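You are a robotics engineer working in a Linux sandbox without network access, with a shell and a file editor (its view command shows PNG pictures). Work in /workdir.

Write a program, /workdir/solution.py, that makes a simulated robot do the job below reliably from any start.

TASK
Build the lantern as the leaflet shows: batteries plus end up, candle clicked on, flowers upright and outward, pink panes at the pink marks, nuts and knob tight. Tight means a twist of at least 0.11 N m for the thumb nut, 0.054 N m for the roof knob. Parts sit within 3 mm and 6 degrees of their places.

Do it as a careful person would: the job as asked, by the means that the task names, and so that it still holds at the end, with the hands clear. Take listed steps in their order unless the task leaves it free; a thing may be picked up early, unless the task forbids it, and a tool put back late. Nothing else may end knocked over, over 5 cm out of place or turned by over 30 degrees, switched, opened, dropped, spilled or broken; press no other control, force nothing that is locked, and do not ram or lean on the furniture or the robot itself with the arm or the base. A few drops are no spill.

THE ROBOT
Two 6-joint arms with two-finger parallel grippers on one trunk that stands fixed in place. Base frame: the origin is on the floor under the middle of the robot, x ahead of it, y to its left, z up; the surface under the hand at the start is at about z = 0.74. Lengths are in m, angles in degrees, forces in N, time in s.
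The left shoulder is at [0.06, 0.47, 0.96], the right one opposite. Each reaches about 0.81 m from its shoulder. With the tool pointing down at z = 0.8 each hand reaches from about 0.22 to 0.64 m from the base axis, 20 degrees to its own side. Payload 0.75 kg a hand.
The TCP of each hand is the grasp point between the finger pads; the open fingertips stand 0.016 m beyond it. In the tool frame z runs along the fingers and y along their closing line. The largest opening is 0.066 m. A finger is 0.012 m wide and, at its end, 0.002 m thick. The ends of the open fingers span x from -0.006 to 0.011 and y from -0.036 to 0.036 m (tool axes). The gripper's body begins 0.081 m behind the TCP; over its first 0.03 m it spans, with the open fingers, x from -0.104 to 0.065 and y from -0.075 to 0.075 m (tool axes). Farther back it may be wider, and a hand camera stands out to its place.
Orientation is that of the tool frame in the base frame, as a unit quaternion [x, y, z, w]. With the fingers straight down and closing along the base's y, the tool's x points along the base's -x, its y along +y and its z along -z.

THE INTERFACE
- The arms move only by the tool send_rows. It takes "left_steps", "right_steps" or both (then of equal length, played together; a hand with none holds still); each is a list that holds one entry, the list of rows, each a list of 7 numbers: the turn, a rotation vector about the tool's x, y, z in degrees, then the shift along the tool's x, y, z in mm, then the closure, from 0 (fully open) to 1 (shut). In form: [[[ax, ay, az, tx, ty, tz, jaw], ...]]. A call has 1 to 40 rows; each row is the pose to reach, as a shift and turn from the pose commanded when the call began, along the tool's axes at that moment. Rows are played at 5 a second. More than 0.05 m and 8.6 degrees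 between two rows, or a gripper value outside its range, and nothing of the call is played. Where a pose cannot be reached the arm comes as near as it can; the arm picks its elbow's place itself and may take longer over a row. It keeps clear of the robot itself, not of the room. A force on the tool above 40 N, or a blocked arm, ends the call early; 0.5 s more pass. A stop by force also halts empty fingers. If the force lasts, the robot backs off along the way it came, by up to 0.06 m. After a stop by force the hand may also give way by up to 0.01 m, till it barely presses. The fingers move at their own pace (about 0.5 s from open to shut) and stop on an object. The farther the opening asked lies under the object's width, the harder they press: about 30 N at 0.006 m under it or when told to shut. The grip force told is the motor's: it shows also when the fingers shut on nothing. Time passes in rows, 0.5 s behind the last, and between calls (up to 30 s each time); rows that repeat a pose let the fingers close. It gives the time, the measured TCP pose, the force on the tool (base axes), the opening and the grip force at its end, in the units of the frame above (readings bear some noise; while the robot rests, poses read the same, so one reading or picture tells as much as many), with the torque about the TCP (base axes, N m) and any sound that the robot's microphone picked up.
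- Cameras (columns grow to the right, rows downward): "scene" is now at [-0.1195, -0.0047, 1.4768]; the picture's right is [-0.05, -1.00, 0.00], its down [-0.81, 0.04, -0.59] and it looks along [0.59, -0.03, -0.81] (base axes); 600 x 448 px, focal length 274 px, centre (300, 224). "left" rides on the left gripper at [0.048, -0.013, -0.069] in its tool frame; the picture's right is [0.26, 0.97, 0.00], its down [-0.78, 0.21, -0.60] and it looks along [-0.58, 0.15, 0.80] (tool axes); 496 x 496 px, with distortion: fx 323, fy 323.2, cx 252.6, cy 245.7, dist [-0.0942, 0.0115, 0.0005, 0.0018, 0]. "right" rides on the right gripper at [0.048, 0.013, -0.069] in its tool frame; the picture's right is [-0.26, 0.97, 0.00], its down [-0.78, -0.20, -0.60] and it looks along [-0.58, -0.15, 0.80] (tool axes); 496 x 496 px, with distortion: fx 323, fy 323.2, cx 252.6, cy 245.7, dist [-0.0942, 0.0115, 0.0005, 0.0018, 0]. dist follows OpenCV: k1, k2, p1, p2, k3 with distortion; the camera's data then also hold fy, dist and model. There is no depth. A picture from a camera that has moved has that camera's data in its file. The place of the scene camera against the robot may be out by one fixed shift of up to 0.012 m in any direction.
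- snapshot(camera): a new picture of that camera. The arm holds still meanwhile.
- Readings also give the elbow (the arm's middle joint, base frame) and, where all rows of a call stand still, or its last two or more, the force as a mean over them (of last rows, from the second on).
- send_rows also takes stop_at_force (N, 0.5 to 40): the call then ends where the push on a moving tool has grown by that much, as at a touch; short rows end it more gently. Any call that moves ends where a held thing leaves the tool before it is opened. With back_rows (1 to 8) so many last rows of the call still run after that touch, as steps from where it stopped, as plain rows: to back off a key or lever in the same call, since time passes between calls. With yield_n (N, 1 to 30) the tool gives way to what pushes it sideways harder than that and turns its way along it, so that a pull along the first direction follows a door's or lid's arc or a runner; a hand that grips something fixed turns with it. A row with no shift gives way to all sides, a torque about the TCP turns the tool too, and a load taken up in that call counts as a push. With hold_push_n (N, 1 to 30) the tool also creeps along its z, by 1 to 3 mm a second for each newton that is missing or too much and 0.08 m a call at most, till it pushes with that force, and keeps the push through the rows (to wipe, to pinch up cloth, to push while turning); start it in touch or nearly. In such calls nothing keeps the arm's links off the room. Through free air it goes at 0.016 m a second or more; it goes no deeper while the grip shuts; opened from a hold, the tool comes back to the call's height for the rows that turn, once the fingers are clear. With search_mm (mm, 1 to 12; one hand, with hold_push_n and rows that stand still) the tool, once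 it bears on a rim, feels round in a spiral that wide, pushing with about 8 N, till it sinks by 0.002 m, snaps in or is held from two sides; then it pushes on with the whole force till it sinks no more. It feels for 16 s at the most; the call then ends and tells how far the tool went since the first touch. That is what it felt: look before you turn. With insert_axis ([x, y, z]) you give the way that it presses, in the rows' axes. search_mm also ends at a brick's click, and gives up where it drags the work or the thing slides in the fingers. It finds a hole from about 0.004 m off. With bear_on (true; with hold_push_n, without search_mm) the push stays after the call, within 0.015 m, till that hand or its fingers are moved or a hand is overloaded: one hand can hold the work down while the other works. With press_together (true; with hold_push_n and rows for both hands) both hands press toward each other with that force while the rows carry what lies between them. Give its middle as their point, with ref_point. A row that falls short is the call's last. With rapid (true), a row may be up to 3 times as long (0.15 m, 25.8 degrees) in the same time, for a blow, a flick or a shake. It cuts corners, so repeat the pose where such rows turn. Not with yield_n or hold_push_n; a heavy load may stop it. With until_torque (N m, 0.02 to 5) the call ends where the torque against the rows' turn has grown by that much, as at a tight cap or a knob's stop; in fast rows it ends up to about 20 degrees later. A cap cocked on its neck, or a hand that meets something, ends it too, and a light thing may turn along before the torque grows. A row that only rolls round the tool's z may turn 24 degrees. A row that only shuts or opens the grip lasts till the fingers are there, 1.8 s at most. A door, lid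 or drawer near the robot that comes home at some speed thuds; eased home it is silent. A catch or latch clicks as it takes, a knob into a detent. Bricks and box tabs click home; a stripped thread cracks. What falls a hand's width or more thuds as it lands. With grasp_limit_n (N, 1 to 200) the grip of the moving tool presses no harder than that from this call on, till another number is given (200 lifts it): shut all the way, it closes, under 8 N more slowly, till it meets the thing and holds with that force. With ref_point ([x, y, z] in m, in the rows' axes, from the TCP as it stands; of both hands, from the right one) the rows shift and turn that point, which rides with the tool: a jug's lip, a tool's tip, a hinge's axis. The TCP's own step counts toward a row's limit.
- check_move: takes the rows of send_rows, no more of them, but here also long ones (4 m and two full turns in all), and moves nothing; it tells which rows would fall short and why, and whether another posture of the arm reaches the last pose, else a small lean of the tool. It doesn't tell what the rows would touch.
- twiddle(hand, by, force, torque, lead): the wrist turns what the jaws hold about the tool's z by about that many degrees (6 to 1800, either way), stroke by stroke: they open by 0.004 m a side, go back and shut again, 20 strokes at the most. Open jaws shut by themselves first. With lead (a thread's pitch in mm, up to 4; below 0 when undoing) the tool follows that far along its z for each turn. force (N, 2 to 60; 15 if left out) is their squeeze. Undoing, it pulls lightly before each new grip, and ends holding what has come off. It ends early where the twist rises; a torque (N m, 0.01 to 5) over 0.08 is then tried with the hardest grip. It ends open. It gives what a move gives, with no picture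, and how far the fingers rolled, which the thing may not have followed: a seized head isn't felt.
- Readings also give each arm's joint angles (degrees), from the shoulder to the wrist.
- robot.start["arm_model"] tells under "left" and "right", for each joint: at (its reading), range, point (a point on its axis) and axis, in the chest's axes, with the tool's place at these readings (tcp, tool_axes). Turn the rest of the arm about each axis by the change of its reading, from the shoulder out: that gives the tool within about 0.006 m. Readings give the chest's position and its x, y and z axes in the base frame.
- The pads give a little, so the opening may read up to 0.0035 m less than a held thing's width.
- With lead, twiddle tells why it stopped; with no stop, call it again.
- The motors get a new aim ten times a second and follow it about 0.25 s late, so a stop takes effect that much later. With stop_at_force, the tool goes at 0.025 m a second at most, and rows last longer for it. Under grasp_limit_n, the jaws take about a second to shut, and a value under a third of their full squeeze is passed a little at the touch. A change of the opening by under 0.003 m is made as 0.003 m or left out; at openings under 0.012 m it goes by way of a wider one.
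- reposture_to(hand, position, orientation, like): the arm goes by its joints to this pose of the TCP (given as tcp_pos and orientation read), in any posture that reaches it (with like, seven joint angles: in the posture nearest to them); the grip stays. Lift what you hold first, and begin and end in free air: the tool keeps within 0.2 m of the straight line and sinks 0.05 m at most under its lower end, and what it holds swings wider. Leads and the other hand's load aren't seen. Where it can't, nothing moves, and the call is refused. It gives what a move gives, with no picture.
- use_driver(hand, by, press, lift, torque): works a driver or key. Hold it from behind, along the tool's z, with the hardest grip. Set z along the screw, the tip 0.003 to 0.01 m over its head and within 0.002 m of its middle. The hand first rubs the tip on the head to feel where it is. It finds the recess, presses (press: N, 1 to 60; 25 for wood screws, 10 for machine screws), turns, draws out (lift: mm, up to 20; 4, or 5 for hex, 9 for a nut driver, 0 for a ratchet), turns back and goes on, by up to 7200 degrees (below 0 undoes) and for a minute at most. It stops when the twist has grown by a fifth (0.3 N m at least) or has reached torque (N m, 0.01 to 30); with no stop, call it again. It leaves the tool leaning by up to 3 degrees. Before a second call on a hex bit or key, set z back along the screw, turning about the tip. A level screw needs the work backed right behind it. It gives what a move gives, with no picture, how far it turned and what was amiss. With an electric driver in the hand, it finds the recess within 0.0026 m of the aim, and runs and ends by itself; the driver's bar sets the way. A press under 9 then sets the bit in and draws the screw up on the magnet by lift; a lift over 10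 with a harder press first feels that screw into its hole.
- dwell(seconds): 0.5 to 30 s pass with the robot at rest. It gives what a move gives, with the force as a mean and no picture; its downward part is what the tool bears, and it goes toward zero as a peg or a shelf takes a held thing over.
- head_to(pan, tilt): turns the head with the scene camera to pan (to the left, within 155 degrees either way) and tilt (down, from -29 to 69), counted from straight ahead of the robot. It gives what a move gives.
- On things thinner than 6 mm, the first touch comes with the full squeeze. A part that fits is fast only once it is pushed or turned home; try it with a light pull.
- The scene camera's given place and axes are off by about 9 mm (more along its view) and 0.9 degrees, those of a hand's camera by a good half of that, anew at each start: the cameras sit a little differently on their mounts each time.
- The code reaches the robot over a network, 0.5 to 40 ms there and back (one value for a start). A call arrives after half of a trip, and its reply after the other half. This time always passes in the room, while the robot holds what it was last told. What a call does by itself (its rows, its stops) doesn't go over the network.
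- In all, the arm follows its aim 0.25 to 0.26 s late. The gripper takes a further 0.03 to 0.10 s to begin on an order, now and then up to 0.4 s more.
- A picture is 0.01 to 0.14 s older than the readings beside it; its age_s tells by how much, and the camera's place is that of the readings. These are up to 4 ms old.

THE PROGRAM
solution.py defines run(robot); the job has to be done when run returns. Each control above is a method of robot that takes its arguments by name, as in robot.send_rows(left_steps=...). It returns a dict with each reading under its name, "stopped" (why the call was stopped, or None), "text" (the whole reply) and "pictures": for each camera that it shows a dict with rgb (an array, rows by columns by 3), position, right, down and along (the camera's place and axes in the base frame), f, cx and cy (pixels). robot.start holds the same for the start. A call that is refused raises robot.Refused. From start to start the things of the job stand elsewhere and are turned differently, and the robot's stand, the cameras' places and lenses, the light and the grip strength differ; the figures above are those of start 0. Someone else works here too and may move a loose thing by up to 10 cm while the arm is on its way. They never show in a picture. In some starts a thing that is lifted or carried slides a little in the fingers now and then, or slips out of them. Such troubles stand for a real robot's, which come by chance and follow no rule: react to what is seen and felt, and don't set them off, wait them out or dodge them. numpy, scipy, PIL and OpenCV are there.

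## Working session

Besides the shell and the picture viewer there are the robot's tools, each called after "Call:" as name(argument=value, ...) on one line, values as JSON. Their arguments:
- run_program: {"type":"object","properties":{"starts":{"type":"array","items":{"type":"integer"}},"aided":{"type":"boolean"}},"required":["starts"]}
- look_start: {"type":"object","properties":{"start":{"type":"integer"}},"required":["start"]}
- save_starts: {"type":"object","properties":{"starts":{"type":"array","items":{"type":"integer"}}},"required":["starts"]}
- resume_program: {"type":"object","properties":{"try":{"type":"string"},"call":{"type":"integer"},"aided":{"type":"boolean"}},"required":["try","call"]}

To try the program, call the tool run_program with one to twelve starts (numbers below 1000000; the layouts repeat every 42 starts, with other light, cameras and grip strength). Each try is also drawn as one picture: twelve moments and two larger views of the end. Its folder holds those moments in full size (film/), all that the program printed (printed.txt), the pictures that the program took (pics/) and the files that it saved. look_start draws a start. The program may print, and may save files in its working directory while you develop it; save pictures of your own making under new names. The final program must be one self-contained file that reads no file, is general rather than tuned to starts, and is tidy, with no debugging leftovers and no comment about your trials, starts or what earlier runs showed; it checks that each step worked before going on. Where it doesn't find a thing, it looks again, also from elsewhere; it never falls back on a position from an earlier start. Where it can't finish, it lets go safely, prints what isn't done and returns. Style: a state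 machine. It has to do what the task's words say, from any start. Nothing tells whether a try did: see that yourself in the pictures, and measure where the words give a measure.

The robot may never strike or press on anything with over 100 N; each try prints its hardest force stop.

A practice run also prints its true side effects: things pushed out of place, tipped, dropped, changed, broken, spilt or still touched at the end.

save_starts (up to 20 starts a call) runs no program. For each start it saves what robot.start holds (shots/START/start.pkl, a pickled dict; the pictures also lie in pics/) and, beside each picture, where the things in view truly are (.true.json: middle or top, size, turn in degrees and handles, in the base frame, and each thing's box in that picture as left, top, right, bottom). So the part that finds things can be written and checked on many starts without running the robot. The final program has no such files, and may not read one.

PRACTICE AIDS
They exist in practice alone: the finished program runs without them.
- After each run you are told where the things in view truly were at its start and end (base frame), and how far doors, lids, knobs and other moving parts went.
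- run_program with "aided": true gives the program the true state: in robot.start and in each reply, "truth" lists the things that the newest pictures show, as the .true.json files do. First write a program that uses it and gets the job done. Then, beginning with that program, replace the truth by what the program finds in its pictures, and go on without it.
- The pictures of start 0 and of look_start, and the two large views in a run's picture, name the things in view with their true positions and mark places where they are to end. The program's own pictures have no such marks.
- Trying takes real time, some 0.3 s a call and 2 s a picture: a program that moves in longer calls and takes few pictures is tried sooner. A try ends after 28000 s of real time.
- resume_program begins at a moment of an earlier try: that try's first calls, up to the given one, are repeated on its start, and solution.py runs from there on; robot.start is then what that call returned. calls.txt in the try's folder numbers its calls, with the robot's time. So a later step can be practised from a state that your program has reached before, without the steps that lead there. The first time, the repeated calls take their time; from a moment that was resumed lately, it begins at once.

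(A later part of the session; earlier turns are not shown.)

View /workdir/v/a.png

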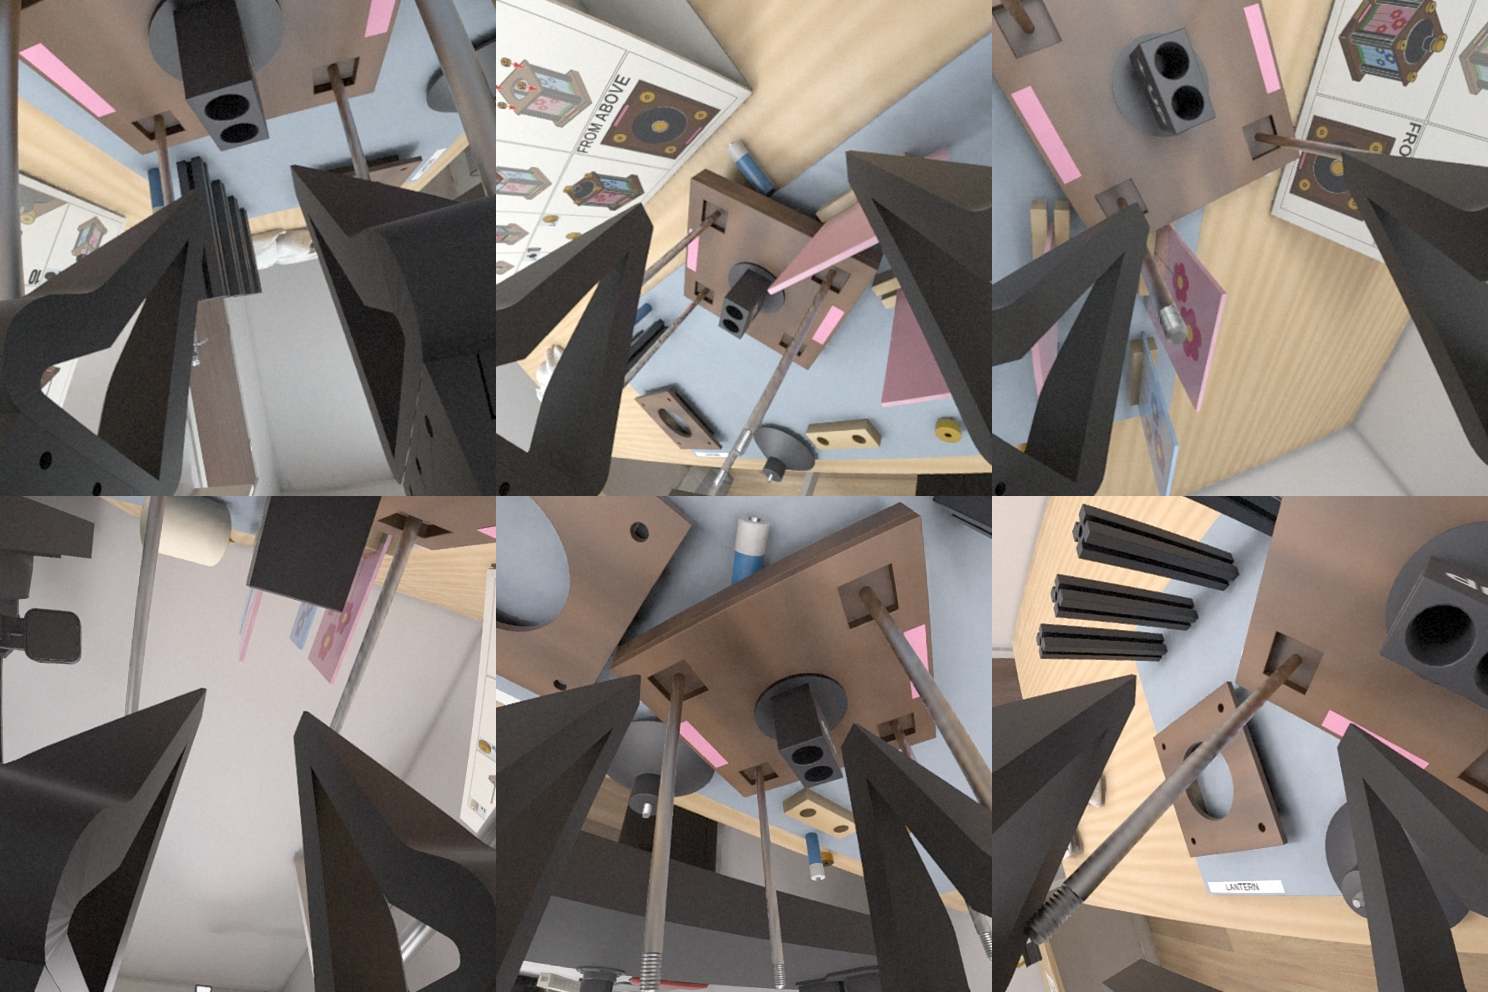

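```bash
cd /workdir/runs; sed -n 196,262p 043_start82/printed.txt | cut -c1-190; echo; sed -n 560,590p 043_start73/printed.txt | cut -c1-190; echo; sed -n 88,140p 043_start51/printed.txt | cut -c1-170; echo; sed -n 392,425p 043_start75/printed.txt | cut -c1-170
```

```text
[339] advance candle
[339] choose 
  time 715 cpu 51
[339] inspect corner post
  seen [ 65. 330.  60.] [('post', 61, 53, 2, 0), ('post', 62, 53, 2, 0), ('post', 61, 58, 2, 0), ('post', 62, 58, 2, 0)]
[347] plan corner post
  chain 2.33 place left 0.0
[347] pick corner post
  before grasp 0.8 147 [ 1.52 -0.56  0.03  0.23  0.15 -1.53]
  approach miss [-0.38  0.03 -0.9 ]
  gap 29.6 of 31.0
  in hand [0.81] [-0.26  0.23 -0.54  0.08 -0.42 -0.24] wide [{'r': None, 'b': 80}] [0.72 0.66 0.03]
[356] plan corner post
  chain 1.05 place left 0.0
[356] place corner post
  in hand [0.8  0.65] [ 0.34  0.15 -0.52 -0.05 -0.03 -0.04] wide [{'r': None, 'b': None}, {'r': 73, 'b': 73}] [0.79 0.64 0.01]
  hover miss [-0.5  -0.19  0.05] [ 0.25 -1.03  0.  ]
  entered [ 0.2   0.39 -5.22]
  down 114.3 [0.16 0.8  0.99]
  down 97.4 [0.26 1.03 0.89]
  down 80.5 [ 0.34  0.64 -0.12]
  down 63.6 [0.5  0.59 1.76]
  down 46.7 [0.66 0.34 1.55]
  down 29.8 [1.   0.19 2.66]
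  down 12.9 [1.04 0.13 2.63]
  down -4.0 [ 1.83 -0.42  0.74]
[379] verify corner post
  seat (array([0.57, 0.51]), array([ 0.66, -0.15,  3.73,  0.13,  0.18,  0.27]))
  seat (array([0.44, 0.51]), array([ 0.33, -0.02,  5.26,  0.02, -0.09,  3.55]))
  seated [ 0.33 -0.02  5.26  0.02 -0.09  3.55] base [1.21 1.07 0.11]
Trouble: the corner post is not seated
[390] recover corner post
[390] choose corner post
  time 829 cpu 55
[390] inspect corner post
  seen [ 65. 210.  60.] [('post', 61, 48, 2, 0), ('post', 63, 49, 2, 0), ('post', 62, 50, 2, 0), ('post', 48, 63, 2, 0)]
[396] plan corner post
  chain 3.26 place left 0.0
[396] pick corner post
  before grasp 0.97 56 [ 0.01 -0.    0.04  0.01  0.35  1.02]
  approach miss [-0.01 -1.72  0.58]
  gap 21.2 of 22.0
  in hand [0.77] [ 1.43 -0.28 -1.99 -2.63 -0.19 -0.09] wide [{'r': None, 'b': None}] [1.14 1.04 0.11]
[406] plan corner post
  chain 13.03 hand_over  0.0
[406] hand_over corner post
  in hand [0.77 0.45] [-0.4   0.02  0.33  0.05 -0.35 -0.03]  [{'r': None, 'b': None}, {'r': 82, 'b': 68}] [1.1  1.02 0.11]
  approach miss [ 0.64  0.21 -0.03]
  gap 21.4 of 22.0
  in hand [0.8 0.8] [ 0.53  0.18  0.95 -1.77 -0.13 -1.34] wide [{'r': None, 'b': 69}, {'r': None, 'b': None}] [1.07 0.99 0.1 ]
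[422] plan corner post
  chain 7.43 hand_over  0.0
[422] hand_over corner post
  in hand [0.82 0.47] [-0.66 -0.24  0.3  -0.9  -0.11 -0.94]  [{'r': 77, 'b': None}, {'r': 78, 'b': 40}] [1.05 0.99 0.1 ]
  approach miss [-0.52  0.1  -0.24]
  gap 21.0 of 22.0
  in hand [0.72 0.6 ] [ 0.63 -0.08  0.48  0.28 -0.1  -0.29] wide [{'r': 77, 'b': None}, {'r': 72, 'b': None}] [1.05 0.99 0.1 ]
[439] plan corner post
  chain 2.8 place left 0.0
[439] place corner post
  in hand [0.66 0.79] [-0.1   0.41  0.54  0.4  -0.01 -0.31] wide [{'r': 83, 'b': 59}, {'r': 81, 'b': 76}] [1.08 1.06 0.11]
  hover miss [1.57 0.1  1.86] [3.29 0.7  0.  ]
  entered [  0.98  -0.62 -10.26]
  down 114.3 [-0.03 -0.81  6.23]
  in hand [0.68 0.81] [-0.24  0.06  0.19  0.03  0.12  0.02] wide [{'r': 83, 'b': 57}, {'r': 82, 'b': 78}] [1.02 1.25 0.34]
  hover miss [-0.47 -0.62 -0.89] [1.84 1.11 0.  ]
  entered [-0.   -0.12 -6.23]

  seen [ -28. -258.    9.] [('knob', 61, 96, 2, 0), ('knob', 61, 95, 2, 2), ('knob', 47, 94, 2, 179), (' nut', 33, 100, 1, 0)]
[1455] plan roof knob
  chain 1.74 place right 6.4
[1455] pick roof knob
  before grasp 0.88 95 [-0.5  -0.07 -0.07 -0.23  0.03  0.  ]
  approach miss [-1.44  0.61 -1.1 ]
  gap 24.2 of 25.4
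  in hand [0.8] [-0.31 -0.33 -0.26  0.11 -0.62  0.12] wide [{'r': None, 'b': None}] [  7.89   3.11 -10.42]
[1464] plan roof knob
  chain 0.69 place right 6.4
[1464] place roof knob
   !! call 1466 stopped: stopped in row 23 (right hand): the held thing left the tool; the commanded pose is now the measured one
Trouble: the roof knob slipped out of the fingers
[1466] recover roof knob
[1466] verify roof knob
  seat (array([], dtype=float64), array([0., 0., 6., 0., 0., 0.]))
  seat (array([0.11, 0.3 ]), array([ 0.48,  0.33, -3.25,  1.88, -0.2 ,  0.  ]))
Trouble: the roof knob is not in its place
[1475] recover roof knob
[1475] search roof knob
  seen [-244.   36.   -5.] [(' nut', 49, 4, 1, 90), ('knob', 46, 7, 1, 89), (' nut', 49, 4, 1, 90), (' nut', 46, 0, 1, 89)]
  seen [-244.   56.   -5.] [('knob', 46, 4, 1, 89), (' nut', 47, 0, 1, 90), ('knob', 44, 0, 1, 90), ('knob', 44, 0, 1, 89)]
  seen [-148.   32.   20.] [('knob', 38, 5, 1, 0), (' nut', 37, 5, 1, 179), ('knob', 36, 5, 1, 90), ('knob', 35, 6, 1, 179)]
  seen [ -16. -280.    6.] [('knob', 45, 92, 2, 89), ('knob', 40, 82, 2, 0), (' nut', 34, 100, 0, 89), ('knob', 30, 97, 0, 90)]
  searched 4 4 []
[1494] choose roof knob
  time 4798 cpu 142
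[1494] inspect roof knob
  seen [ -20. -276.   13.] [('knob', 55, 98, 2, 89), ('knob', 55, 98, 2, 89), ('knob', 55, 98, 2, 89), ('knob', 45, 92, 2, 90)]
[1500] plan roof knob
Trouble: found no way to bring the roof knob to its place

[164] choose battery
  time 290 cpu 34
[164] inspect pink pane
  seen [  73. -180.   56.] [('pane', 78, 100, 2, 1), ('pane', 78, 100, 2, 1)]
[170] plan pink pane
[170] pick pink pane
  before grasp 0.78 127 [ 0.1   0.34 -0.02  0.02  0.05 -0.07]
  approach miss [-0.42 -0.53 -0.26]
  gap 1.7 of 3.0
  in hand [0.78] [-0.23 -0.41  0.87  0.11  0.46  0.11] wide [{'r': None, 'b': 70}] [ 0.26 -0.23  0.04]
[179] plan pink pane
[179] hand_over pink pane
  in hand [0.8  0.81] [ 0.24  0.73 -1.06 -0.15 -0.38 -0.2 ] wide [{'r': None, 'b': None}, {'r': 79, 'b': 66}] [ 0.26 -0.19  0.04]
  approach miss [ 0.2   0.93 -1.45]
  gap 1.7 of 3.0
  in hand [0.76 0.8 ] [ 0.15 -0.29 -0.33 -0.07 -0.15 -0.15] wide [{'r': 84, 'b': 68}, {'r': None, 'b': None}] [ 0.24 -0.17  0.04]
[193] plan pink pane
[193] advance pink pane
[193] choose 
  time 339 cpu 36
[193] inspect battery
  seen [ 143. -134.   -4.] [('tery', 59, 87, 2, 90), ('tery', 57, 87, 2, 90), ('tery', 55, 86, 2, 89), ('tery', 36, 79, 1, 90)]
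[202] plan battery
[202] pick battery
Trouble: no free way for the right arm
[203] recover battery
[203] choose battery
  time 361 cpu 37
[203] inspect battery
  seen [ 143. -133.   -5.] [('tery', 62, 85, 2, 90), ('tery', 62, 86, 2, 90), ('tery', 34, 79, 0, 90), ('tery', 54, 24, 2, 90)]
[210] plan battery
[210] pick battery
Trouble: no free way for the right arm
[211] recover battery
[211] choose battery
  time 374 cpu 38
[211] inspect battery
  seen [ 144. -133.   -4.] [('tery', 64, 80, 2, 90), ('tery', 64, 80, 2, 90), ('tery', 64, 80, 2, 90), ('tery', 63, 80, 2, 90)]
[218] plan battery
[218] pick battery
  before grasp 0.66 154 [ 0.33  0.06  0.05  0.    0.11 -0.23]
  approach miss [-1.45  0.95  0.63]
  gap 12.6 of 14.0
  in hand [0.69] [-1.2  -0.06  0.5  -0.28 -0.31 -0.34] wide [{'r': None, 'b': None}] [ 0.38 -0.14  0.04]
[228] plan battery
[228] set_down battery
  in hand [0.77] [ 0.11  0.23  0.7  -0.02  0.22  0.03] wide [{'r': None, 'b': 58}] [ 0.37 -0.09  0.03]
  hover miss [ 0.   -0.44  0.17] [ 1.78 -1.33  0.  ]
[238] inspect battery
  seen [-175. -125.   24.] [('tery', 72, 74, 2, 179), ('tery', 73, 71, 2, 179), ('tery', 66, 26, 2, 0), ('tery', 21, 23, 0, 89)]
[245] plan battery
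[245] advance battery
[245] choose 

  approach miss [ 0.37 -0.06 -1.11]
  gap 29.7 of 30.0
  in hand [0.66] [-1.07 -0.13  1.65  0.77 -4.4  -0.9 ] wide [{'r': 38, 'b': 40}] [-1.82 -0.71 -0.12]
[655] plan top frame
  chain 0.49 place left 0.0
[655] place top frame
  in hand [0.68 0.81] [ 0.31 -0.3  -0.28  0.41  0.13 -0.11] wide [{'r': None, 'b': None}, {'r': 56, 'b': 64}] [-1.85 -0.59 -0.1 ]
  hover miss [ 0.61 -0.17  0.44] [-0.07 -2.27  0.  ]
  entered [ 0.39 -1.19 -3.66]
  down -4.0 [ 0.87 -1.25  5.92]
[672] verify top frame
  seat (array([0.64, 0.79]), array([ 1.54, -0.5 ,  6.62,  0.18, -0.13, -0.07]))
  seat (array([0.82, 0.75]), array([ 0.64, -0.43,  6.58, -0.01, -0.08, -0.16]))
  seated [ 0.64 -0.43  6.58 -0.01 -0.08 -0.16] base [-1.7  -0.67  0.04]
Trouble: the top frame is not seated
[682] recover top frame
[682] choose top frame
  time 1466 cpu 84
[682] inspect top frame
  seen [ -1.  -1. 145.] [('rame', 67, 90, 2, 0), ('rame', 49, 96, 2, 0), ('rame', 11, 96, 0, 0), ('rame', 11, 29, 0, 0)]
[688] plan top frame
  chain 0.84 place right 0.0
[688] pick top frame
  before grasp 0.75 157 [-0.11  0.13  0.33 -0.02 -0.12 -0.05]
  approach miss [-0.42  0.02  0.01]
  gap 29.7 of 30.0
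  in hand [0.69] [ 0.29 -0.26 -0.2   1.96  3.23 -1.46] wide [{'r': None, 'b': None}] [-1.83 -0.76  0.03]
[698] plan top frame
  chain 0.2 place right 0.0
[698] place top frame
  in hand [0.66 0.66] [-0.16  0.46  0.89  0.28  0.01 -0.24] wide [{'r': None, 'b': None}, {'r': None, 'b': 54}] [-1.73 -0.82  0.01]
  hover miss [-0.48  0.33 -0.7 ] [1.29 0.91 0.  ]
  entered [ 1.2   1.78 -0.15]
  entered [ 0.45 -0.4  -1.41]
```

```bash
cd /workdir; wc -l src/*
```

```text
      0 src/__pycache__
    150 src/s00_head.py
     98 src/s10_kinematics.py
    142 src/s20_shape.py
    277 src/s25_parts.py
    261 src/s30_vision.py
    210 src/s50_arm.py
    161 src/s55_cell.py
    180 src/s57_eyes.py
    258 src/s58_find.py
    354 src/s60_plan.py
    360 src/s70_skills.py
    236 src/s80_job.py
   2687 totalwc: src/__pycache__: Is a directory
```

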